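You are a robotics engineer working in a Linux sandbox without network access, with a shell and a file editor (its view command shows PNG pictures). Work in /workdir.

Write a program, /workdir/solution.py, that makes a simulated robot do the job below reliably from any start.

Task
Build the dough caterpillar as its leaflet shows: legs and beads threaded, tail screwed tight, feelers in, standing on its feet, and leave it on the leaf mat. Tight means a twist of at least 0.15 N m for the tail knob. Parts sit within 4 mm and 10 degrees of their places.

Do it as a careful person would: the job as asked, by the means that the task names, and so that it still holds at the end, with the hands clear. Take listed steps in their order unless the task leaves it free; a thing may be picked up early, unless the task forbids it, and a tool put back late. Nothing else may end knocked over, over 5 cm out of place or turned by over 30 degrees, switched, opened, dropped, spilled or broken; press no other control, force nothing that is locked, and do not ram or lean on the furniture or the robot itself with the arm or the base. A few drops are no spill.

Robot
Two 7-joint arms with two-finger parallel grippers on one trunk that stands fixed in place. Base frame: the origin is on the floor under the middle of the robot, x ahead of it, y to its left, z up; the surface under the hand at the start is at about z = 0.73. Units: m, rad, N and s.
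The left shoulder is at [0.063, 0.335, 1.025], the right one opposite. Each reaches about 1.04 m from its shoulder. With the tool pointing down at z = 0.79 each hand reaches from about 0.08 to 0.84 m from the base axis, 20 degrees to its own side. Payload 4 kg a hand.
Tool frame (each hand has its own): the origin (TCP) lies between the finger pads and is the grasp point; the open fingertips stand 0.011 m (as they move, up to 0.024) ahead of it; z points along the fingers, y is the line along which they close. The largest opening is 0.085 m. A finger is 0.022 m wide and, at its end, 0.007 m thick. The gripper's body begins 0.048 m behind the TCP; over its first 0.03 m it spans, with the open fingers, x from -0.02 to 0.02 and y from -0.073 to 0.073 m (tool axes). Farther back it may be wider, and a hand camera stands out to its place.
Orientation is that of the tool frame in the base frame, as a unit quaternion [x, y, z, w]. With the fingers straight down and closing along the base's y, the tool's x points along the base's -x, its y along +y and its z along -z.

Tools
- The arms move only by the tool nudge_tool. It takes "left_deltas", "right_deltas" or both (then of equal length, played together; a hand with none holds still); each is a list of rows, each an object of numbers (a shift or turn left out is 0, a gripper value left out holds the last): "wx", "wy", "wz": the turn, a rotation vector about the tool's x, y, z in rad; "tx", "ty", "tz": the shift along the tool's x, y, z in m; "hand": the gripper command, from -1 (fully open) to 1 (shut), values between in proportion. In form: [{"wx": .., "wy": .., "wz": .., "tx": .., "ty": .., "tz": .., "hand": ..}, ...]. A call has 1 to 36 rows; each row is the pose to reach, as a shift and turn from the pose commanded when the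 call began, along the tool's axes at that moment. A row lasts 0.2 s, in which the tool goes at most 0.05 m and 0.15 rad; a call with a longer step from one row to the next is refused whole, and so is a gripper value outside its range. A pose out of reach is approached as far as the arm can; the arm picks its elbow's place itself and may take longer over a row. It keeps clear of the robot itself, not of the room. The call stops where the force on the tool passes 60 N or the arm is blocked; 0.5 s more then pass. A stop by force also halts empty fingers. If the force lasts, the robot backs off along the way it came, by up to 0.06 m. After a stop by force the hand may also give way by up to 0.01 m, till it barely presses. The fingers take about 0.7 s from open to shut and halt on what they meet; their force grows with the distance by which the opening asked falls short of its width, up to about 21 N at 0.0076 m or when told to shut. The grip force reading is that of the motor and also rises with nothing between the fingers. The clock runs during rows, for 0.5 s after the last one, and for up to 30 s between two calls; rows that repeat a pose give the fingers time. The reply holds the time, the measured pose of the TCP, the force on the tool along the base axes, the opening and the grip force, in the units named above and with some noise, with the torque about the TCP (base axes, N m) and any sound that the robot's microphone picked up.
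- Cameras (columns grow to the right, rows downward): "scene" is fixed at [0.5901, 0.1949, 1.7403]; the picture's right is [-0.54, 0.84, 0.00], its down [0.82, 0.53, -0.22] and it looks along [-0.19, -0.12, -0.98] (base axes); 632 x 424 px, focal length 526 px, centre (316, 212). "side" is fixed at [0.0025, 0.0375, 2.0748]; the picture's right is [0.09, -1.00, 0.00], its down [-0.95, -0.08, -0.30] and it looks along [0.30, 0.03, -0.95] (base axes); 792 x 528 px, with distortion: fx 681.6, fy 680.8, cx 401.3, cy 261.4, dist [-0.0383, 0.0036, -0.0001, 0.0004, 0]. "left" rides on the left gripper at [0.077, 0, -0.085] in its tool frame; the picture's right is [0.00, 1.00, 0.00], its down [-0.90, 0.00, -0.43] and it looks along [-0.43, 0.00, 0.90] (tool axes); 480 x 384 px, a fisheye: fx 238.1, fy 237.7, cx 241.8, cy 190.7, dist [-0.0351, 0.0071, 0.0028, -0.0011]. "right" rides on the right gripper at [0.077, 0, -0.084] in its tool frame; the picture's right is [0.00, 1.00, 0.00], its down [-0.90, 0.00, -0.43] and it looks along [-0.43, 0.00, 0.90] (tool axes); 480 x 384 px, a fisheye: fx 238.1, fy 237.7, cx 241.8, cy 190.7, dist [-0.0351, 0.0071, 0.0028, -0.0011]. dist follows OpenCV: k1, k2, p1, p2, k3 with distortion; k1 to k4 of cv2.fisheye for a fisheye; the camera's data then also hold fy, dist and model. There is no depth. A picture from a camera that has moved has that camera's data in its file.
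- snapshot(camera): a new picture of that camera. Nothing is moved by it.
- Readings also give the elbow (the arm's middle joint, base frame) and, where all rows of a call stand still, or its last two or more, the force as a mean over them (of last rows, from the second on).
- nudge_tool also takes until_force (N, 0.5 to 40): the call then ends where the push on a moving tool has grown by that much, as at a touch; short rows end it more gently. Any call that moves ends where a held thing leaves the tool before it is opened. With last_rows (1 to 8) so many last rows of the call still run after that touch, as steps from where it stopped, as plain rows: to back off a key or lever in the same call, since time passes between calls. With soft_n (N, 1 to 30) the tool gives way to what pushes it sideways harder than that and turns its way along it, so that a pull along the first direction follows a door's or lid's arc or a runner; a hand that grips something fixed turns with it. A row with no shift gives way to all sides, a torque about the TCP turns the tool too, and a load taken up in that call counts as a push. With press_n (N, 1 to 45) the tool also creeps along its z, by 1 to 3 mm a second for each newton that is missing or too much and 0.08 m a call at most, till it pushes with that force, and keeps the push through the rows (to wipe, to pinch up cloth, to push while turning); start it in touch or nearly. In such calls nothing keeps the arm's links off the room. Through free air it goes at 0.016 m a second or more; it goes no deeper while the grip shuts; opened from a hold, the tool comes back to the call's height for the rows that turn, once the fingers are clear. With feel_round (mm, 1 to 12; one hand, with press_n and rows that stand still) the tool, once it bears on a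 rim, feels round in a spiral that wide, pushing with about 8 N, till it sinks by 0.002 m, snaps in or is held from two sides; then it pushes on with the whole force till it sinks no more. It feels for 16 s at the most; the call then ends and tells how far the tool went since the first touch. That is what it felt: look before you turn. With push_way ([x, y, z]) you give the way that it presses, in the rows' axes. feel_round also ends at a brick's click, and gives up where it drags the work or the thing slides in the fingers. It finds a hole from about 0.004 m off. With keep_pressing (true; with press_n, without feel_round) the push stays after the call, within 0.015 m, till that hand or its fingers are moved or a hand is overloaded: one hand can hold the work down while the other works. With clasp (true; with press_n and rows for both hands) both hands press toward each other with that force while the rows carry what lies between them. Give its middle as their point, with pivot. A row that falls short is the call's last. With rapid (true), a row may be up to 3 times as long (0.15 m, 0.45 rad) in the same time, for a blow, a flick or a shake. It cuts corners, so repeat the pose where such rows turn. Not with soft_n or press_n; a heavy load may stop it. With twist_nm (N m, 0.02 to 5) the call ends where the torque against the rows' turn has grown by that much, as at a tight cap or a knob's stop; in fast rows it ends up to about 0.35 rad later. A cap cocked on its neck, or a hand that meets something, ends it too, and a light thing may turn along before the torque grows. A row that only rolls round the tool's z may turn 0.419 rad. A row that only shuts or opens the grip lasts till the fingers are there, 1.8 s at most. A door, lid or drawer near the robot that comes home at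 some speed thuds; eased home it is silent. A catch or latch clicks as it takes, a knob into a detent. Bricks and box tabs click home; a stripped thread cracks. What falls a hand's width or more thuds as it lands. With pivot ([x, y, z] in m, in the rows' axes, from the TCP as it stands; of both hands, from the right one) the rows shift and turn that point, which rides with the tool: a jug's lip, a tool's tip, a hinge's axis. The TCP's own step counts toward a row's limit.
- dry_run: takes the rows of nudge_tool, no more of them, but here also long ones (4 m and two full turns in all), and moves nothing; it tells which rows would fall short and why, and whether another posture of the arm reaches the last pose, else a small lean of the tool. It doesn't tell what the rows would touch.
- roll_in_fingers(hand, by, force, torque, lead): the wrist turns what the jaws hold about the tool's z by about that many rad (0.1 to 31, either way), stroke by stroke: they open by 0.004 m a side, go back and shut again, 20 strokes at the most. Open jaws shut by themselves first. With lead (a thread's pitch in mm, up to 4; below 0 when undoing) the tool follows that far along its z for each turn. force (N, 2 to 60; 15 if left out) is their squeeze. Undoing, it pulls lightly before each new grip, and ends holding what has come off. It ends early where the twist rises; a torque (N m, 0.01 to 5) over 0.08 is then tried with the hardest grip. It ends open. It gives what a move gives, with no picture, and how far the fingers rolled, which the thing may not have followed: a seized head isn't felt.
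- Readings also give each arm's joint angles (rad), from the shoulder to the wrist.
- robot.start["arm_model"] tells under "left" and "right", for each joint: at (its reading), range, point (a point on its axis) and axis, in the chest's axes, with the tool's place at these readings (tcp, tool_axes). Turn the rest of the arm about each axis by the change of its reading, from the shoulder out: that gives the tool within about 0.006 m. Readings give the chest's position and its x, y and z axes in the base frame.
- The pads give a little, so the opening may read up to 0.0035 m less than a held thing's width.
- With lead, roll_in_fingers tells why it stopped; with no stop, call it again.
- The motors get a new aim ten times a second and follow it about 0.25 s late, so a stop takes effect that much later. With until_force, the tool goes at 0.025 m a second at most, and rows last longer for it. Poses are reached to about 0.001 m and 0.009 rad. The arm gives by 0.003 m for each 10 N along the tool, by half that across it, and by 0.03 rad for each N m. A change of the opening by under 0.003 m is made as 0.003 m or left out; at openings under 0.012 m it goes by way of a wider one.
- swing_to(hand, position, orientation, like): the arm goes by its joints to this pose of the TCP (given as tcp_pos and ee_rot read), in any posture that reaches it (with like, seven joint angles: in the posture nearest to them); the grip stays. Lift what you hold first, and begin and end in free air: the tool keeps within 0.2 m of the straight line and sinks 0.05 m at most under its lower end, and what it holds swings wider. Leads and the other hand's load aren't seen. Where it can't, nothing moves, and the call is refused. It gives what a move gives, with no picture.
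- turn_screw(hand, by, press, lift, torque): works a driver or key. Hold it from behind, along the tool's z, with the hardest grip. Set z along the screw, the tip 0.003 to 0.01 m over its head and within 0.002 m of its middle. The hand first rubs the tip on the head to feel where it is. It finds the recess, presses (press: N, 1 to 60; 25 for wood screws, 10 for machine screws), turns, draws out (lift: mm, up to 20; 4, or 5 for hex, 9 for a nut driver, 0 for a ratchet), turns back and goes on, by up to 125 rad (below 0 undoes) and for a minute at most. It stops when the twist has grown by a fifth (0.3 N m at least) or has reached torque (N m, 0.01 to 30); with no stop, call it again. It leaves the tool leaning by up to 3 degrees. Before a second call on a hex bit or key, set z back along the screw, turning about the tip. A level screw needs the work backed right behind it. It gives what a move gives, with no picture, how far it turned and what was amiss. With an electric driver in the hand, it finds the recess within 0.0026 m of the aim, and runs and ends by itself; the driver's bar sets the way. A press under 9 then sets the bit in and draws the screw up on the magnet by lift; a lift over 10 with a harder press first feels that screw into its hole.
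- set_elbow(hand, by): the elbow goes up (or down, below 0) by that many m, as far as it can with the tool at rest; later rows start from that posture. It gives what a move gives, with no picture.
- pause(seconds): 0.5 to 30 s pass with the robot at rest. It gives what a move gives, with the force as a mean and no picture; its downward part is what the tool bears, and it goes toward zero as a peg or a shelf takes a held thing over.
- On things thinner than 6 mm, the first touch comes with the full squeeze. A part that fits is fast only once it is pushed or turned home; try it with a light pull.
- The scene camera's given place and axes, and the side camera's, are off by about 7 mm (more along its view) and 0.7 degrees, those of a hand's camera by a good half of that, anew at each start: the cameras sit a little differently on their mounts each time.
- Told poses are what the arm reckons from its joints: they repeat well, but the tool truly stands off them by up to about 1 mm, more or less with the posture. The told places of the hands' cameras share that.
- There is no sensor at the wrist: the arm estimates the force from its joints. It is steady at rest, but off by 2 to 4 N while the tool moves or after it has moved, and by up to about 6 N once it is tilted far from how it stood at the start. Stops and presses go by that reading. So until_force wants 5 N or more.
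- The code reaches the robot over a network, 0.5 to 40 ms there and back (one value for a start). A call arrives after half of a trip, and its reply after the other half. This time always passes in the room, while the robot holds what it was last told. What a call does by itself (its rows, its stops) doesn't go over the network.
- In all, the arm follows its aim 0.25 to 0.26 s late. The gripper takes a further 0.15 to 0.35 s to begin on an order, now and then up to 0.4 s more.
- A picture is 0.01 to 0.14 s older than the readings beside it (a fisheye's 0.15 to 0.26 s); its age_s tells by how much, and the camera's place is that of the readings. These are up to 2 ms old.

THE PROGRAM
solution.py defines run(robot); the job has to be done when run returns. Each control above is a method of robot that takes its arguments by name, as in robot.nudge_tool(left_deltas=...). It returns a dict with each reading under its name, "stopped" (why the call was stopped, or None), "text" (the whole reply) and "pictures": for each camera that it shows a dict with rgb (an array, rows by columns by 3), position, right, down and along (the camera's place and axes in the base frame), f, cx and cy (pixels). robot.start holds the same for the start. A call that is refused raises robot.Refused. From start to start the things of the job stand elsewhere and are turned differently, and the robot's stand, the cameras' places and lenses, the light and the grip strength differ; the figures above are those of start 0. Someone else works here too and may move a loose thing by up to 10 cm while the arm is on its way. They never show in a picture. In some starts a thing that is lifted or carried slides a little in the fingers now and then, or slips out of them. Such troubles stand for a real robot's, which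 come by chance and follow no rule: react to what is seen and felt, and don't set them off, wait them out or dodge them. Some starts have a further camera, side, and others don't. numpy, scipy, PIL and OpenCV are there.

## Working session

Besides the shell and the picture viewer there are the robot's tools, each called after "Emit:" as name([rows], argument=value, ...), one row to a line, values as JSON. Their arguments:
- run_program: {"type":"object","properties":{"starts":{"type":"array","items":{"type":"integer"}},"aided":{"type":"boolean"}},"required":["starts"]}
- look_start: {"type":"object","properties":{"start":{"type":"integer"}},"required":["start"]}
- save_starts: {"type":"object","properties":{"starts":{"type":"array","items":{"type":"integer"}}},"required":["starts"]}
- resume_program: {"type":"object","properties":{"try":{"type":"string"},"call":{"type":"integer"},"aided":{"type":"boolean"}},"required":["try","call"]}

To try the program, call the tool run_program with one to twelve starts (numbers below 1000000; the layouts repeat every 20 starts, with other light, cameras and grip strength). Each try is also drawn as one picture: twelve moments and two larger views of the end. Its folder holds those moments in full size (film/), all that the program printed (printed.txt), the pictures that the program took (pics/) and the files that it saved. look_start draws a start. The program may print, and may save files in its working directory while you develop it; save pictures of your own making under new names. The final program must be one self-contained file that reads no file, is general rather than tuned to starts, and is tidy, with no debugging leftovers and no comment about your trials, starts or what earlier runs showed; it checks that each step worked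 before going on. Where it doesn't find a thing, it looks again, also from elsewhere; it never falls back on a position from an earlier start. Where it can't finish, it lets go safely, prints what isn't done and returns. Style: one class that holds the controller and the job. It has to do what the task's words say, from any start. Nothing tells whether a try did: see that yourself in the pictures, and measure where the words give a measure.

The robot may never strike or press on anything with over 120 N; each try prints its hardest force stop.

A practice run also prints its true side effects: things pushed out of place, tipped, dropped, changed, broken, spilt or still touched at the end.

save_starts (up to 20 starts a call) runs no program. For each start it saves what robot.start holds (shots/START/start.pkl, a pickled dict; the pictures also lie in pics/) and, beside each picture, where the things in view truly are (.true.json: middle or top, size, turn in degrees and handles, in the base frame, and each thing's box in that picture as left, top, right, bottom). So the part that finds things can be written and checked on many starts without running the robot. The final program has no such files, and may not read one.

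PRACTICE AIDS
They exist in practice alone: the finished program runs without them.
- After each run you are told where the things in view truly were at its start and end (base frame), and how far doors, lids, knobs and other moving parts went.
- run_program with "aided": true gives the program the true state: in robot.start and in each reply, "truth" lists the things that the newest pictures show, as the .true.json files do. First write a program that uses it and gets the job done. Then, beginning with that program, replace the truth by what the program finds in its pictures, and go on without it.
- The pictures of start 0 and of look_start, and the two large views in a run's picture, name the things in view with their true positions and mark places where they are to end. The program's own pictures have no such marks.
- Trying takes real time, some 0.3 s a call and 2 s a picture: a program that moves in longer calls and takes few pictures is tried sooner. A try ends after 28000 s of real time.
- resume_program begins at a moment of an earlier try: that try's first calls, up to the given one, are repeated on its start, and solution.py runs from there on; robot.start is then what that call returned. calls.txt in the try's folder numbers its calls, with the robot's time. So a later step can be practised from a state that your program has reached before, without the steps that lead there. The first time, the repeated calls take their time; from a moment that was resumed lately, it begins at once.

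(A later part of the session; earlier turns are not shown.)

View /workdir/v/a.png

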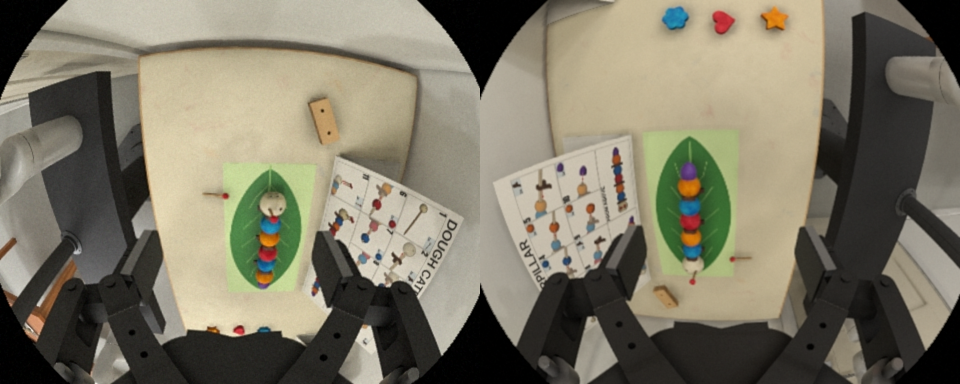

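```bash
cd /workdir; wc -l src/*; cat src/f_control.py
```

```text
  118 src/a_geometry.py
  135 src/b_shapes.py
  210 src/c_seeing.py
  173 src/d_finding.py
   93 src/e_arms.py
  496 src/f_control.py
  321 src/g_job.py
    4 src/z_run.py
 1550 total


# ------------------------------------------------------------------ the controller and the job

WIDE = 0.085                           # the fingers' greatest opening
CLEAR = 1.06                           # a height of the tool at which it passes over the rod
FAR = 0.6                              # how far ahead the arms reach at that height
SIDE = 0.49                            # how far to the side the arms may reach
HOVER, LIFT = 0.12, 0.075              # over a grasp: for a look, and for carrying
LEAN = 40 * DEG                        # at this lean the rod passes between the hand's parts
ROD_ROOM = 45 * MM                     # how much of the rod fits under the palm of an upright hand
EASY, AWKWARD, RECKLESS = 3, 7, 15     # costs of a plan
# Where each hand rests and watches the table, and from where else it may look: x, y, heading.
LOOKOUTS = {"left": [(0.47, 0.32, -90), (0.55, 0.25, -180), (0.42, 0.22, 0)],
            "right": [(0.47, -0.17, 90), (0.55, -0.25, 180), (0.42, -0.10, 0)]}
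REST_POSTURE = (0.4, 0.25, 0.5, 1.4, -0.1, 1.5, -1.5)
# Shifts in mm and turns in degrees with which a hole is felt for.
PROBES = [(0, 0, 0), (0, 0, 0), (1.5, 0, 0), (-1.5, 0, 0), (0, 1.5, 3), (0, -1.5, -3),
          (3, 0, -3), (-3, 0, 3)]
# From the middle of the mat: where the head stands, and where a part may be put in between.
WORK_SPOT = (-0.045, 0.06)
SPARE_SPOTS = [(0.055, -0.14), (-0.05, -0.14), (-0.18, 0.04), (-0.16, -0.16)]
PITCH = 1.25 * MM                      # of the tail's thread
THREAD, FREE_RUN = 41.0, 34.0          # how far the knob turns in all, and surely freely
STROKE = 3.3                           # how far the wrist turns it at one go
TWIST = 0.21                           # N m, to which it is tightened
ATTEMPTS = 70                          # steps and setbacks after which the job is given up


def other(hand):
    return HANDS[1 - HANDS.index(hand)]


def overhead(pose):
    """The tool with its fingers down, high over a pose or as near to that as it reaches."""
    return aim(np.minimum(origin(at_height(pose, CLEAR)), (FAR, SIDE, CLEAR)), heading_of(pose))


def grip_on(point, reach, lean=0.0):
    """A tool pose that has the point so many mm ahead of the TCP."""
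    return aim(point, 0, lean) @ frame((0, 0, -reach * MM))


def workable(tool):
    """Whether the tool comes from above and closes level."""
    return tool[2, 2] < -0.55 and abs(tool[2, 1]) < 0.25


def errand_to(ends, depth, kind, grips, tolls=(0,)):
    """To take a kind of part by one of the grips, bring it to one of the ends and lower it so far.

    Each end has a toll: the cost of what remains to be done from there.
    """
    ways = PARTS[kind].ways
    return Record(kind=kind, grips=grips, depth=depth, tolls=np.repeat(tolls, len(ways)),
                  ends=np.concatenate([end @ ways for end in ends]))


def errand_aside(places, kind, grips, tolls):
    """To put a part by in one of the places; one that lies may also be taken straight from above."""
    reach = max(12, 25 - PARTS[kind].lying / MM)
    across = [grip_on((0, 0, 0), reach, lean * DEG) for lean in (90, -90)]
    return errand_to([moved(place, LIFT * UP) for place in places], LIFT, kind, grips + across, tolls)


# Tool poses in a part's frame. Legs and beads have leaning grips and straight ones.
LEG_GRIPS = ([aim((-12 * MM, 0, 20.3 * MM), 0, LEAN)],
             [aim((-7.5 * MM, 0, 19.5 * MM), heading) for heading in (0, np.pi)])
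BEAD_GRIPS = [grip_on((0, 0, 0), 12, LEAN)], [grip_on((0, 0, 0), 12)]
KNOB_GRIP = grip_on((0, 0, 0), 13)
RIGHTING_GRIPS = [grip_on((0, 0, -4 * MM), 17.5, lean * DEG) for lean in (45, -45)]
FEELER_GRIPS = [grip_on((0, 0, 0), 13.5), aim((0, 0, 0), 0, 45 * DEG) @ frame((0.0064, 0, -0.0193))]
# The same in the head's frame, where the standing work is held from the side.
HEAD_GRIP = grip_on((0, 0, 2 * MM), 8, 50 * DEG)
TOE_GRIP = WAIST @ upright((0, 0, 0), np.pi) @ grip_on((-29.3 * MM, 0, 0), 6, 45 * DEG)
STAND_OFF = frame((0, 0, -0.11))               # from such a grip to a look at the work
FACING = {"left": 15 * DEG, "right": 0.0}      # the heading with which a hand faces the head

# Where the work is held: its width there and the openings to which the fingers shut in turn, in
# mm, and the force that is enough. The head and the beads don't bear a hard grip.
HOLDS = {"head": (51, (45, 41.5), 11), "knob": (32, (0,), 0), "leg": (28, (0,), 0),
         "toes": (56, (46,), 0), "waist": (33, (37.2, 34, 30.8, 27.6), 4)}


class Builder:
    """Controls both arms and builds the caterpillar."""

    def __init__(self, robot):
        self.robot, self.readings = robot, robot.start
        self.arms = {hand: arm_model(robot.start, hand) for hand in HANDS}
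        self.aims = {hand: self.tool(hand) for hand in HANDS}   # the poses last commanded
        self.resting = set()
        self.mounts = {}               # each hand's camera in the frame of its tool
        self.views = []                # of the last survey
        self.tried = []                # the grasps begun since a part was last delivered
        self.weak = 0                  # how many of them gave too light a hold
        self.mistaken = []             # where a close look has shown no part
        self.mat = self.leaflet = None
        self.body = None               # the head's pose
        self.squared = False           # whether the work has been seen to stand right
        self.count = 0                 # the parts on the rod
        self.turned = 0.0              # how far the knob is screwed on
        self.tight = False
        self.feelers = []              # the holes that have theirs

    # -------------------------------------------------------------- moving

    def tool(self, hand):
        turn = Rotation.from_quat(self.readings[f"{hand}_ee_rot"]).as_rotvec()
        return frame(self.readings[f"{hand}_tcp_pos"], turn)

    def joints(self, hand):
        return np.array([self.readings[f"{hand}_joint angles"]])

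    def opening(self, hand):
        return self.readings[f"{hand}_gripper_width"]

    def call(self, name, **arguments):
        try:
            self.readings = getattr(self.robot, name)(**arguments)
        except self.robot.Refused as refusal:
            raise RuntimeError(f"{name} was refused: {refusal}") from refusal

    def play(self, hand, steps, exact=True, **options):
        """Runs rows of shifts and turns; returns "done", "touch" if one was felt for, or "alarm".

        The robot at times takes a light hold for a lost one. That is only an alarm so long as the
        fingers stay apart; the next look at the load tells.
        """
        rows = [dict(zip(("tx", "ty", "tz", "wx", "wy", "wz"), map(float, step))) for step in steps]
        opening = self.opening(hand)
        self.resting.discard(hand)
        self.call("nudge_tool", **{f"{hand}_deltas": rows}, **options)
        wanted, tool = self.aims[hand] @ frame(steps[-1][:3], steps[-1][3:]), self.tool(hand)
        stopped = self.readings["stopped"]
        if not stopped and norm(origin(wanted) - origin(tool)) < 8 * MM:
            self.aims[hand] = between(wanted, tool, 0, 0 if options else 0.3)
            return "done"
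        self.aims[hand] = tool
        if stopped and "as much as was asked" in stopped:
            return "touch"
        if stopped and "left the tool" in stopped and self.opening(hand) > max(opening - 3 * MM, 0.035):
            return "alarm"
        if stopped or exact:
            raise RuntimeError(stopped or f"the {hand} hand fell short")
        return "done"

    def move(self, hand, *goals, speed=0.2, spin=0.7, **options):
        """Takes the tool through the goals in straight lines; tells whether it felt a touch."""
        pose, joints, path = self.aims[hand], self.joints(hand), []
        for goal in goals:
            foreseen = follow(self.arms[hand], joints, goal[None])
            swing = foreseen.swing[0]
            length, angle = difference(pose @ frame(turn=swing * pose[2, :3]), goal)
            rows = int(max(length / speed, (abs(swing) + angle) / spin) / 0.2) + 1
            path += [between(pose, goal, swing, (row + 1) / rows) for row in range(rows)]
            pose, joints = goal, foreseen.joints
        for _ in range(20):
            ahead = inv(self.aims[hand]) @ np.array(path[:36])
            steps = np.c_[origin(ahead), turn_of(ahead)]
            count = np.argmax(np.r_[norm(steps[:, 3:], axis=1) > 2.8, True])
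            outcome = self.play(hand, steps[:count], **options)
            if outcome == "alarm":
                count = np.argmin([np.dot(difference(self.aims[hand], pose), (1, 0.3))
                                   for pose in path[:count]])
            path = path[count:]
            if outcome == "touch" or not path:
                return outcome == "touch"
        raise RuntimeError(f"the {hand} hand keeps being stopped")

    def travel(self, hand, goal):
        self.move(hand, overhead(self.aims[hand]), overhead(goal), goal)

    def ease_in(self, hand, goal):
        """The last stretch to a grasp, on which nothing should be met."""
        if self.move(hand, goal, until_force=10):
            raise RuntimeError(f"the {hand} hand met something on its way to a grasp")

    def grip(self, hand, opening):
        self.call("nudge_tool", **{f"{hand}_deltas": [{"hand": 1 - 2 * opening / WIDE}]})

    def go_to_lookout(self, hand, number=0):
        x, y, heading = LOOKOUTS[hand][number]
        goal = aim((x, y, CLEAR + 0.05), heading * DEG)
        self.move(hand, overhead(self.aims[hand]), goal, exact=False)
        self.grip(hand, WIDE)
        if number == 0:
            if (abs(self.joints(hand) - REST_POSTURE).max() > 0.7
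                    or difference(self.aims[hand], goal)[0] > 0.01):
                quaternion = Rotation.from_matrix(goal[:3, :3]).as_quat()
                self.call("swing_to", hand=hand, position=origin(goal).tolist(),
                          orientation=quaternion.tolist(), like=list(REST_POSTURE))
                self.aims[hand] = goal
            self.resting.add(hand)

    def rest(self):
        """Lets go and takes the hands back, up and away, the higher one first."""
        for hand in sorted(set(HANDS) - self.resting, key=lambda hand: -self.tool(hand)[2, 3]):
            self.grip(hand, min(self.opening(hand) + 0.018, WIDE))
            pose = self.aims[hand]
            back = pose @ frame((0, 0, -np.clip(CLEAR - pose[2, 3], 0, 0.05)))
            self.move(hand, back, placed(back, origin(overhead(back))), speed=0.12, exact=False)
            self.go_to_lookout(hand)

    # -------------------------------------------------------------- looking

    def look(self, hand):
        self.call("pause", seconds=0.5)
        picture = self.robot.snapshot(camera=hand)["pictures"][hand]
        return make_view(picture, self.tool(hand), self.opening(hand), self.mounts.get(hand))

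    def calibrate(self, hand):
        """Finds how the hand's camera truly sits."""
        for number in range(len(LOOKOUTS[hand])):
            if number:
                self.go_to_lookout(hand, number)
            mount, score = find_mount(self.look(hand))
            if score > 0.35:
                self.mounts[hand] = mount
                return
        raise RuntimeError(f"the {hand} camera doesn't show its gripper clearly")

    def search(self, name, finder):
        """What a finder makes of the survey, with more views from elsewhere if need be."""
        found = finder(self.views)
        for number, hand in product((1, 2), HANDS):
            if not found:
                self.go_to_lookout(hand, number)
                self.views.append(self.look(hand))
                self.go_to_lookout(hand)
                found = finder(self.views)
        if not found:
            raise RuntimeError(f"no {name} is to be seen")
        return found

    def survey(self):
        """Looks the table over and notes how far the work has got."""
        self.rest()
        for hand in HANDS:
            if hand not in self.mounts:
                self.calibrate(hand)
                self.rest()
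        self.views = [self.look(hand) for hand in HANDS]
        if self.mat is None:
            self.mat = self.search("mat", find_mat)[0]
            self.leaflet = find_leaflet(self.views[:2], self.mat)
        body = self.search("head", lambda views: find_body(views, self.count, self.body))[0]
        distance, angle = (np.inf, np.inf) if self.body is None else difference(body, self.body)
        if distance > 10 * MM or angle > 10 * DEG:
            self.body, self.squared = body, False
        elif distance > 3 * MM:
            self.body = placed(self.body, origin(body))
        if self.tight:
            self.body = body
            self.feelers = [hole for hole in range(2) if not stands(body)
                            and has_feeler(self.views[:2], self.feeler_place(hole))]
        else:
            self.count = min(self.count, len(ORDER) - 1)   # a loose knob may have come off again
            part, place = PARTS[ORDER[self.count]], body @ PLACES[self.count]
            lifts = np.arange(0, ROD_TIP - TOPS[self.count], 6 * MM)
            self.count += any(is_there(self.views[:2], part, moved(place, lift * UP))
                              for lift in lifts)

    def work_shape(self):
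        """All that is put together so far, as it stands."""
        return posed(body_shape(self.count), self.body) + [
            each for hole in self.feelers for each in posed(FEELER, self.feeler_place(hole))]

    def loose(self, views):
        shape = self.work_shape()
        return [hiding(view, shape) for view in views]

    def feeler_place(self, hole):
        mouth = self.body @ frame(HOLES[hole], (0, -np.pi / 2, 0))
        return mouth @ upright((STICK - HOLE_DEPTH) * UP, np.pi / 2)

    # -------------------------------------------------------------- taking and carrying

    def surroundings(self, hand):
        """What a hand has to keep clear of, but for the work itself."""
        x, y, _ = LOOKOUTS[other(hand)][0]
        other_arm = [obstacle(x, y, (CLEAR + 0.04, 2), 0.1), obstacle((0.1, x), y, (1.36, 2), 0.06)]
        return (find_obstacles(self.loose(self.views)) + other_arm
                + [self.leaflet, obstacle((0, 1), (SIDE, 2), (0, 2))]
                + [obstacle(*origin(self.feeler_place(hole))[:2], (0, LYING + 0.066), 7.5 * MM)
                   for hole in self.feelers])

    def work_obstacles(self):
        (x, y, z), tail = apply(self.body, np.outer((0, TOPS[-1]), UP))
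        if not stands(self.body):
            return [obstacle((x, tail[0]), (y, tail[1]), (0, z + 0.027), 0.03)]
        return [obstacle(x, y, (0, z + TOPS[self.count]), 0.04),
                obstacle(x, y, (0, z + ROD_TIP), 0.015)]

    def plan(self, errand, poses):
        """The easiest way to run an errand with one of the loose parts at those poses.

        A straight grip is liked better than a leaning one, and a new grasp better than one that
        closes along the same line as one that has failed.
        """
        part, ends = PARTS[errand.kind], errand.ends
        takes = [(pose @ same, grip)
                 for pose, same, grip in product(poses, part.symmetries, errand.grips)
                 if workable(pose @ same @ grip) and any(map(workable, ends @ grip))]
        if not takes:
            return Record(cost=np.inf, toll=0, pose=poses[0])
        parts, grips = (np.array(column) for column in zip(*takes))
        grasps, plans = parts @ grips, []
        costs = 2 * (1 + grips[:, 2, 2]) + sum(
            3 * (apart(grasps, failed) < 0.03) * (grasps[:, :3, 1] @ failed[:3, 1]) ** 2
            for failed in self.tried[-3:])
        for hand in HANDS:
            arm, around = self.arms[hand], self.surroundings(hand)
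            everything = around + self.work_obstacles()
            joints, reach = foresee(arm, self.joints(hand).repeat(len(parts), axis=0),
                                    [overhead(grasps), moved(grasps, HOVER * UP), grasps],
                                    part.opening, everything, parts)
            choices = product(np.argsort(costs + reach)[:12], range(len(ends)), (0, 1))
            take, end, high = np.transpose([(take, end, high) for take, end, high in choices
                                            if workable(ends[end] @ grips[take])])
            over = ends[end] @ grips[take]
            lifted = at_height(grasps[take], np.where(high, CLEAR, grasps[take, 2, 3] + LIFT))
            away = (origin(lifted) - origin(over)) * (1, 1, 0)
            beside = moved(over, unit(away) * np.minimum(norm(away, axis=1), 0.13)[:, None])
            route = [lifted, at_height(beside, lifted[:, 2, 3]), beside]
            joints, carry = foresee(arm, joints[take], route, part.gripped, everything, parts[take])
            joints, lower = foresee(arm, joints, [over, moved(over, -errand.depth * UP)],
                                    part.gripped, around, parts[take])
            leave = 4 * follow(arm, joints, overhead(over)).strain ** 2
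            total = ((costs + reach)[take] + carry + np.maximum(lower, leave) + 0.5 * high
                     + errand.tolls[end])
            best = np.argmin(total)
            plans.append(Record(cost=total[best], toll=errand.tolls[end[best]], hand=hand, part=part,
                                pose=parts[take[best]], grip=grips[take[best]], end=ends[end[best]],
                                route=[poses[best] for poses in route]))
        return min(plans, key=lambda plan: plan.cost)

    def fetch(self, errand, poses):
        """Picks up one of the loose parts, in a way that suits the errand. Returns the load."""
        kind, part = errand.kind, PARTS[errand.kind]
        for _ in range(3):
            load = self.plan(errand, poses)
            if load.cost >= load.toll + RECKLESS:
                raise RuntimeError(f"there is no safe way to take the {kind}")
            hand = load.hand
            if other(hand) not in self.resting:
                self.go_to_lookout(other(hand))
            self.tried.append(load.pose @ load.grip)
            self.travel(hand, moved(load.pose @ load.grip, HOVER * UP))
            self.grip(hand, part.opening)
            views = self.loose([self.look(hand)])
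            poses = find_parts(views, kind, self.mat, self.leaflet)
            if not poses:
                self.mistaken.append(load.pose)
                raise RuntimeError(f"the {kind} is no longer where it was")
            for pose in poses:
                same = min(pose @ part.symmetries, key=lambda each: difference(each, load.pose)[1])
                if np.all(difference(same, load.pose) < np.array([15 * MM, 20 * DEG])):
                    load.pose = same
                    return self.pick_up(load, views)
        raise RuntimeError(f"the {kind} isn't found the same twice")

    def pick_up(self, load, views):
        hand, part = load.hand, load.part
        load.pose, _ = fit_loose(views, part, part.shape, load.pose, 2, 8, (8, 5, 3, 2, 2))
        self.move(hand, moved(load.pose @ load.grip, 0.04 * UP))
        self.ease_in(hand, load.pose @ load.grip)
        near = self.loose([self.look(hand)])   # from here a neighbour may hide the part
        pose, _ = fit_loose(views + near, part, part.shape, load.pose, 1, 4, (4, 3, 2, 2))
        if fit(near, part.shape, pose, (1, 1, 0.5, 0.1, 0.1, 1), (3, 2))[1] > 0.35:
            load.pose = pose
            self.move(hand, pose @ load.grip, speed=0.02)
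        self.grip(hand, part.squeeze - part.soft * 0.5 * MM * min(self.weak, 5))
        if self.grip_force(hand) < 0.55 or not self.spans(load):
            self.weak += 1
            raise RuntimeError(f"the {hand} hand doesn't get hold of its part")
        load.held = placed(inv(load.grip), origin(inv(self.tool(hand)) @ load.pose) * (1, 0, 1))
        return load

    def grip_force(self, hand):
        """The mean force of the fingers, once they have come to rest."""
        forces = []
        for _ in range(4):
            self.call("pause", seconds=0.5)
            forces.append(self.readings[f"{hand}_finger_force"])
        return np.mean(forces[1:])

    def spans(self, load):
        return 0 < self.opening(load.hand) - load.part.gripped < 8 * MM

    def holds(self, load, view):
        """Whether the part is in the fingers; a soft one doesn't halt them, and has to be seen."""
        part = load.part
        shape = posed(part.shape, view.tool @ load.held)
        return self.spans(load) and (not part.soft or cover(view, shape, part.colour, 20) > 0.4)

    def look_at_load(self, load, shape=None):
        """Notes how the part sits in the fingers; returns the view of all else."""
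        view = self.look(load.hand)
        if not self.holds(load, view):
            raise RuntimeError(f"the {load.hand} hand has lost its part")
        shape, near, held = shape or load.part.shape, from_tool(view), load.held
        roll, tilt = load.part.sway
        steady, score = fit([near], shape, held, (0.2, 0.2, 0.2, roll, 0.5, 0.3), (3 * roll, 3, 2, 2),
                            held[:3, :3])
        fits = [fit([near], shape, held @ frame(turn=pitch * held[1, :3]), (1, 0.5, 3, roll, tilt, 1),
                    (14, 8, 5, 3, 2, 2), held[:3, :3])
                for pitch in np.array([0, -4, 4, -8, 8]) / 3 * tilt * DEG]
        load.held, _ = max(fits + [(steady, score + 0.08)],
                           key=lambda found: evidence(near, shape, *found))
        return hiding(view, posed(shape, view.tool @ load.held))

    def look_from_both_sides(self, load):
        """Two views from beside the load's end, the first from the side that the hand is on."""
        over = load.end @ inv(load.held)
        side = np.copysign(0.05, (inv(over) @ self.aims[load.hand])[1, 3])
        views = []
        for shift in (side, -side):
            self.move(load.hand, load.end @ inv(load.held) @ frame((0, shift, 0)), speed=0.1)
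            views.append(self.look_at_load(load))
        return views

    def deliver(self, load, placing):
        """Carries the load to its end and places it; where that fails, it is put back."""
        try:
            self.move(load.hand, *load.route, speed=0.15)
            placing(load)
            self.tried, self.weak = [], 0
        except RuntimeError:
            if self.holds(load, self.look(load.hand)):
                tool = self.aims[load.hand]
                end = load.end @ load.grip
                if apart(tool, end) < 0.08:
                    self.move(load.hand, at_height(tool, end[2, 3]), *load.route[:0:-1], speed=0.1)
                self.move(load.hand, load.route[0], speed=0.1)
                self.set_down(load, load.pose)
            raise

    def set_down(self, load, pose):
        end = pose @ inv(load.held)
        self.move(load.hand, at_height(end, self.aims[load.hand][2, 3]), moved(end, 0.012 * UP),
                  speed=0.1)
        self.move(load.hand, moved(end, 0.5 * MM * UP), until_force=6)

    def find_loose(self, kind):
        """The loose parts of a kind. Mistaken places are passed over until nothing else is found."""
        mistaken, self.mistaken = self.mistaken, []
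        poses = self.search(f"loose {kind}", lambda views: [
            pose for pose in find_parts(self.loose(views), kind, self.mat, self.leaflet)
            if all(apart(pose, place) > 15 * MM for place in mistaken)])
        self.mistaken = mistaken
        return poses

    def spare_places(self, kind, poses):
        """The poses in which a part can be put by; one that lies may also be laid another way."""
        part = PARTS[kind]
        ways = [] if kind == "feeler" else [frame(part.standing * UP)]
        if not all(map(stands, poses)):
            ways += [tipped(part.lying * UP, heading * DEG) for heading in (-90, -135, 180)]
        things = find_obstacles(self.loose(self.views)) + self.work_obstacles()
        places = []
        for x, y in SPARE_SPOTS:
            spot = self.mat @ frame((x, y, 0))
            point = origin(spot)
            if all(norm((np.clip(point, each.low, each.high) - point)[:2]) > each.radius + 0.04
                   for each in things):
                spot = at_height(spot, MAT_TOP if on_mat(self.mat, point[None]) else TABLE)
                places += [spot @ way for way in ways]
        return places

    def hemmed_in(self, load):
        return (load.cost > load.toll + AWKWARD and stands(self.body)
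                and apart(load.pose, self.body) < 0.16)

    def put_by(self, errand, poses):
        """Takes a part to a spare place; where the work is in the way, that is moved first."""
        def stand(load):
            self.look_at_load(load)
            self.set_down(load, moved(load.end, -errand.depth * UP))

        load = self.plan(errand, poses)
        away = np.copysign(0.09, self.body[1, 3] - load.pose[1, 3])
        if self.hemmed_in(load) and self.move_work(moved(self.body, (0, away, 0))):
            self.survey()
        self.deliver(self.fetch(errand, poses), stand)

    def bring(self, errand, grips, placing):
        """Runs an errand, unless the part had better be put by first, with one of those grips."""
        kind, poses = errand.kind, self.find_loose(errand.kind)
        load, places = self.plan(errand, poses), self.spare_places(kind, poses)
        if load.cost > EASY and places:
            tolls = [self.plan(errand, [place]).cost for place in places]
            aside = errand_aside(places, kind, grips, tolls)
            if self.hemmed_in(load) or self.plan(aside, poses).cost < load.cost:
                return self.put_by(aside, poses)
        self.deliver(self.fetch(errand, poses), placing)
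```

```bash
cd /workdir; cat src/g_job.py src/z_run.py
```

```text
    # -------------------------------------------------------------- the standing rod

    def work_spot(self):
        """Where the work stands: feet away from the robot till the legs are on, then to the right."""
        return self.mat @ upright((*WORK_SPOT, HEAD_BACK), -np.pi / 2 * (self.count >= LEGS_ON))

    def tail_place(self):
        """The knob's pose on the rod, as far as it is screwed on."""
        return moved(PLACES[-1], (THREAD - self.turned) * PITCH / (2 * np.pi) * UP)

    def find_top(self, views):
        """Corrects the head's place by the tip of its rod, or by the knob on it."""
        if self.count == len(ORDER):
            top, shape = self.tail_place(), KNOB
        else:
            colour = "pale" if ORDER[self.count] == "knob" else "wood"
            top = frame((0, 0, ROD_TIP))
            shape = posed(rod(TOPS[self.count] / MM + 2, colour), inv(top))
        seen, score = fit(views, shape, self.body @ top, (3, 3, 1, 0.3, 0.3, 0.3))
        if score < 0.35:
            raise RuntimeError("the rod isn't where it was")
        self.body = moved(self.body, (origin(seen) - origin(self.body @ top)) * (1, 1, 0))

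    def on_head(self, heading):
        """The tool's pose when it grips the standing head with that heading."""
        return upright(origin(self.body), heading) @ HEAD_GRIP

    def face_work(self, hand, grasp):
        """Brings a hand near a grasp from the side and corrects the work's place. Returns the view."""
        self.travel(hand, grasp @ STAND_OFF)
        view = self.look(hand)
        slack = (1, 3, 0.5, 0.1, 0.1, 3 if self.count else 0.1)
        self.body, score = fit([view], body_shape(self.count), self.body, slack,
                               axes=level_axes(grasp))
        if score < 0.45:
            raise RuntimeError("the head isn't where it was")
        return view

    def find_turn(self, hand):
        """Finds how the head is turned about its rod; holes that don't show face elsewhere."""
        view = self.face_work(hand, self.on_head(FACING[hand]))
        fits = [fit([view], MOUTHS, guess, (0.1, 0.1, 0.7, 0.1, 0.1, 4), (4, 2, 2))
                for guess in upright(origin(self.body), np.arange(-40, 41, 5) * DEG)]
        body, score = max(fits, key=lambda found: evidence(view, MOUTHS, *found))
        self.body = upright(origin(self.body), heading_of(body) if score > 0.65 else 65 * DEG)

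    def take_from_side(self, hand, grip, name):
        """Grips the standing work by its head or its toes."""
        self.face_work(hand, self.body @ grip)
        self.move(hand, self.body @ grip @ frame((0, 0, -0.04)), speed=0.1)
        self.ease_in(hand, self.body @ grip)
        self.close_on(hand, name)

    def take_top(self, hand):
        """Grips the leg or the knob that is uppermost on the standing rod. Returns the grip."""
        kind = ORDER[self.count - 1]
        grip = (self.tail_place() @ KNOB_GRIP if kind == "knob"
                else PLACES[self.count - 1] @ LEG_GRIPS[1][1])
        over = moved(grip, 0.06 * UP)
        self.travel(hand, self.body @ over)
        self.grip(hand, PARTS[kind].opening + 7 * MM)
        self.find_top([self.look(hand)])
        self.move(hand, self.body @ over)
        self.ease_in(hand, self.body @ grip)
        self.close_on(hand, kind)
        return grip

    def close_on(self, hand, name):
        width, openings, enough = HOLDS[name]
        for opening in openings:
            self.grip(hand, opening * MM)
            if self.readings[f"{hand}_finger_force"] > enough:
                break
        if not -3.5 < self.opening(hand) / MM - width < 5:
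            raise RuntimeError(f"the fingers missed the {name}")

    def shift_work(self, hand, grip, goal, lift=4 * MM):
        """Brings the gripped work to another place on the mat, just clear of it."""
        start, end = self.aims[hand], at_height(goal @ grip, self.aims[hand][2, 3])
        self.move(hand, moved(start, lift * UP), speed=0.02)
        self.move(hand, moved(end, lift * UP), speed=0.04, spin=0.4)
        self.move(hand, end, speed=0.01)
        self.body = goal

    def move_work(self, goal):
        """Takes the standing work by its head to another place, if there is room for a hand."""
        self.rest()
        most = 45 if self.count else 165    # farther round, the feet are in the fingers' way
        headings = heading_of(self.body) + np.arange(-most, most + 1, 15) * DEG
        grasps = self.on_head(headings)
        ends = goal @ inv(self.body) @ grasps
        route = [overhead(grasps @ STAND_OFF), grasps @ STAND_OFF, grasps,
                 ends, ends @ STAND_OFF, overhead(ends @ STAND_OFF)]
        cost, hand, heading = min(
            (cost, hand, heading) for hand in HANDS for cost, heading in zip(
                foresee(self.arms[hand], self.joints(hand).repeat(len(grasps), axis=0), route,
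                        WIDE, self.surroundings(hand))[1], headings))
        if cost < AWKWARD:
            self.squared, grip = False, inv(self.body) @ self.on_head(heading)
            self.take_from_side(hand, grip, "head")
            self.shift_work(hand, grip, goal)
        return cost < AWKWARD

    def set_head(self):
        """Brings the work to its spot, or turns it there, until it is seen to stand right."""
        spot = self.work_spot()
        if not self.count:
            self.find_turn("left" if self.body[1, 3] > 0 else "right")
        distance, angle = difference(self.body, spot)
        if distance < 0.02 and angle < 12 * DEG:
            self.squared = True
        elif distance < 0.02 and self.count == LEGS_ON:
            self.shift_work("left", self.take_top("left"), placed(spot, origin(self.body)), 0)
        elif not self.move_work(spot):
            self.squared = angle < 45 * DEG

    # -------------------------------------------------------------- legs and beads

    def to_rod(self, grips):
        """The errand that brings the next part onto the rod."""
        kind = ORDER[self.count]
        height = ROD_TIP + PARTS[kind].standing + 10 * MM
        depth = height - PLACES[self.count, 2, 3]
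        return errand_to([self.body @ frame(height * UP)], depth, kind, grips)

    def sinks(self, load, level):
        """Lowers the part; tells whether it got to that level, or was halted or slid instead."""
        rest = (self.aims[load.hand] @ load.held)[2, 3] - level
        self.move(load.hand, moved(self.aims[load.hand], -rest * UP), speed=0.012, until_force=6)
        self.look_at_load(load)
        return (self.tool(load.hand) @ load.held)[2, 3] < level + 3 * MM

    def feel_onto_rod(self, load, depths):
        """Finds the rod's tip and lowers the part, by stages, so many mm past it."""
        hand = load.hand
        self.find_top(self.look_from_both_sides(load))
        tip = origin(self.body) + (ROD_TIP + load.part.standing) * UP
        for x, y, turn in PROBES:
            spot = upright(tip + np.array([x, y, 0]) * MM, heading_of(load.end) + turn * DEG)
            self.move(hand, moved(spot @ inv(load.held), 8 * MM * UP), speed=0.05)
            self.look_at_load(load)
            start = spot @ inv(load.held)
            self.move(hand, moved(start, 4 * MM * UP), speed=0.02)
            if all(self.sinks(load, tip[2] - depth * MM) for depth in depths):
                return
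            self.move(hand, at_height(self.aims[hand], start[2, 3] + 8 * MM), speed=0.03)
        raise RuntimeError("the part doesn't go onto the rod")

    def thread(self):
        """Threads the next leg or bead and takes it down to the one before."""
        kind, place = ORDER[self.count], (self.body @ PLACES[self.count])[2, 3]
        leaning, straight = LEG_GRIPS if kind == "leg" else BEAD_GRIPS
        high_up = (PLACES[self.count] @ straight[0])[2, 3] > ROD_TIP - ROD_ROOM

        def lower(load):
            hand = load.hand
            self.feel_onto_rod(load, (6, 27))
            for _ in range(3):
                rest = (self.aims[hand] @ load.held)[2, 3] - place - 1.5 * MM
                if rest > 3 * MM:
                    self.move(hand, moved(self.aims[hand], -rest * UP), until_force=8)

        self.bring(self.to_rod(leaning + straight if high_up else leaning), leaning + straight, lower)

    # -------------------------------------------------------------- the tail

    def put_on_knob(self):
        """Sets the knob on the rod's tip, at the start of the thread."""
        self.turned = 0.0
        self.bring(self.to_rod([KNOB_GRIP]), [KNOB_GRIP] + RIGHTING_GRIPS,
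                   lambda load: self.feel_onto_rod(load, (7,)))

    def roll(self, hand, angle, sink=0.0):
        """Turns the tool about its own axis."""
        shares = np.linspace(0, 1, int(abs(angle) / 0.4) + 2)[1:]
        self.play(hand, np.outer(shares, (0, 0, sink, 0, 0, angle)))

    def run_knob_down(self, hand):
        """Screws the gripped knob on in long strokes, for as far as it surely runs freely."""
        while self.turned + STROKE < FREE_RUN:
            self.turned += STROKE
            self.roll(hand, STROKE, STROKE * PITCH / (2 * np.pi))
            self.grip(hand, 0.042)
            self.roll(hand, -STROKE)
            self.close_on(hand, "knob")

    def tighten_knob(self, hand):
        """Rolls the knob on until it has twice in a row held against the twist."""
        centred, held = self.aims[hand], 0
        for _ in range(8):
            self.call("roll_in_fingers", hand=hand, by=10, force=15, torque=TWIST, lead=PITCH / MM)
            text, tool = self.readings["text"], self.tool(hand)
            if "hold nothing" in text:
                raise RuntimeError("the fingers lost the knob")
            held = held + 1 if "rose to the torque" in text else 0
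            self.aims[hand] = tool
            height = max(tool[2, 3], (self.body @ PLACES[-1] @ KNOB_GRIP)[2, 3])
            self.move(hand, aim(origin(at_height(centred, height)), heading_of(tool)), speed=0.02)
            if held == 2:
                self.turned, self.tight = THREAD, True
                return
        raise RuntimeError("the knob doesn't get tight")

    def screw_tail(self):
        """The right hand holds the middle pair of legs while the left one screws the knob on."""
        self.take_from_side("right", TOE_GRIP, "toes")
        self.take_top("left")
        self.run_knob_down("left")
        self.tighten_knob("left")

    def lay_down(self):
        """Tips the caterpillar onto its feet by the knob, and slides it to the middle of the mat."""
        hand = "right"
        self.shift_work(hand, self.take_top(hand),
                        self.mat @ upright((0, WORK_SPOT[1], HEAD_BACK), -np.pi / 2))
        pinch, path = PLACES[-1, 2, 3] - 4.5 * MM, []
        for tilt in np.linspace(0, np.pi / 2, 31):
            # It rolls over the rim of the head, then on the head itself, then on the first feet.
            cos, sin = np.cos(tilt), np.sin(tilt)
            height = 21 * cos + 17 * sin if tilt < 39 * DEG else max(27, 34 * sin - 21 * cos)
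            head = np.array([22 * tilt, 0, height - 21]) * MM
            path.append(self.body @ grip_on(head + (pinch * sin, 0, pinch * cos), 17,
                                            -min(tilt, np.pi / 4)))
        self.move(hand, *path, speed=0.08, spin=0.3)
        slide = origin(self.final_place()) - origin(self.body @ frame(head))
        self.move(hand, moved(self.aims[hand], slide), speed=0.04)
        self.body = self.final_place()

    def final_place(self, heading=-np.pi / 2):
        """The head's pose when the caterpillar stands on the middle of the mat."""
        middle = tipped((LYING - MAT_TOP) * UP, heading)
        return self.mat @ middle @ frame((HEAD_BACK - TOPS[-1]) / 2 * UP)

    def carry_onto_mat(self):
        """Takes the caterpillar by its middle pair of legs and stands it on the mat again."""
        hand = "left" if (self.body @ WAIST)[1, 3] > 0 else "right"
        grips = WAIST @ frame(turn=(0, -np.pi / 2, 0)) @ aim(14 * MM * UP, np.array([0, np.pi]))
        grip = min(grips, key=lambda grip: difference(self.body @ grip, self.aims[hand])[1])
        goal = min(map(self.final_place, (-np.pi / 2, np.pi / 2)),
                   key=lambda goal: difference(goal, self.body)[1])
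        self.travel(hand, moved(self.body @ grip, 0.08 * UP))
        self.grip(hand, 0.065)
        self.find_holes([self.look(hand)])
        self.move(hand, moved(self.body @ grip, 0.04 * UP))
        self.ease_in(hand, self.body @ grip)
        self.close_on(hand, "waist")
        self.shift_work(hand, grip, goal, 15 * MM)

    # -------------------------------------------------------------- the feelers

    def find_holes(self, views):
        """Corrects the lying head's place by close views, and its roll by the holes that show."""
        body, score = fit(views, body_shape(self.count), self.body, (3, 3, 0.7, 0.1, 0.1, 1))
        if score < 0.35:
            raise RuntimeError("the caterpillar isn't where it was")
        axes = body[:3, :3]
        body, _ = fit(views, HEAD, body, (0.5, 0.5, 0.5, 0.1, 0.1, 6), axes=axes)
        self.body, _ = fit(views, MOUTHS, body, (0.3, 0.3, 1, 0.1, 0.1, 3), (4, 3, 2, 2), axes)

    def add_feeler(self):
        """Puts a feeler into a free hole, the nearer one first."""
        hole = min({0, 1} - set(self.feelers), key=lambda hole: self.feeler_place(hole)[0, 3])

        def insert(load):
            hand = load.hand
            spin = frame(turn=turn_of(inv(self.feeler_place(hole)) @ load.end))
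            self.find_holes(self.look_from_both_sides(load))
            place, foot = self.feeler_place(hole) @ spin, frame(-STICK * UP)
            down = -place[:3, 2]
            for x, y, _ in PROBES:
                ready = place @ frame((x * MM, y * MM, HOLE_DEPTH + 5 * MM))
                self.move(hand, ready @ inv(load.held), speed=0.05)
                self.look_at_load(load)
                self.move(hand, ready @ inv(load.held), speed=0.02)
                self.move(hand, moved(self.aims[hand], 12 * MM * down), speed=0.01, until_force=5)
                self.look_at_load(load, feeler(45))   # the rest of the stick should be in the hole
                *aside, rest = origin(inv(place @ foot) @ self.tool(hand) @ load.held @ foot)
                if norm(aside) < 6 * MM and rest < HOLE_DEPTH - 4 * MM:
                    self.move(hand, moved(self.aims[hand], rest * down), speed=0.01, until_force=5)
                    return
                self.move(hand, moved(self.aims[hand], -0.014 * down), speed=0.03)
            raise RuntimeError("the feeler doesn't go into its hole")

        errand = errand_to([self.feeler_place(hole) @ frame(2 * HOLE_DEPTH * UP)], 2 * HOLE_DEPTH,
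                           "feeler", FEELER_GRIPS)
        self.bring(errand, FEELER_GRIPS, insert)

    # -------------------------------------------------------------- the job

    def steps_left(self):
        """What is still to be done, in order, each with the method that does it."""
        upright_yet = self.body is None or stands(self.body)
        astray = not upright_yet and not on_mat(
            self.mat, apply(self.body, np.outer((0, TOPS[-1] - 0.01), UP)), 0.035)
        askew = not self.squared or difference(self.body, self.work_spot())[1] > 45 * DEG
        steps = [(askew and not self.tight, "setting up the head", self.set_head),
                 (self.count < len(ORDER) - 1, "threading the legs and beads", self.thread),
                 (self.count < len(ORDER), "putting on the tail knob", self.put_on_knob),
                 (not self.tight, "screwing the tail tight", self.screw_tail),
                 (upright_yet, "standing it on its feet", self.lay_down),
                 (astray, "bringing it onto the mat", self.carry_onto_mat),
                 (len(self.feelers) < 2, "putting in the feelers", self.add_feeler)]
        return [(name, step) for due, name, step in steps if due]

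    def build(self):
        for _ in range(ATTEMPTS):
            try:
                self.survey()
                if not self.steps_left():
                    print("The caterpillar is built and stands on the mat.")
                    return
                self.steps_left()[0][1]()
            except RuntimeError as setback:
                print(f"Setback: {setback}.")
                self.squared = False
        try:
            self.rest()
        except RuntimeError as setback:
            print(f"Setback: {setback}.")
        print("Not done:", ", ".join(name for name, _ in self.steps_left()))


def run(robot):
    Builder(robot).build()
```

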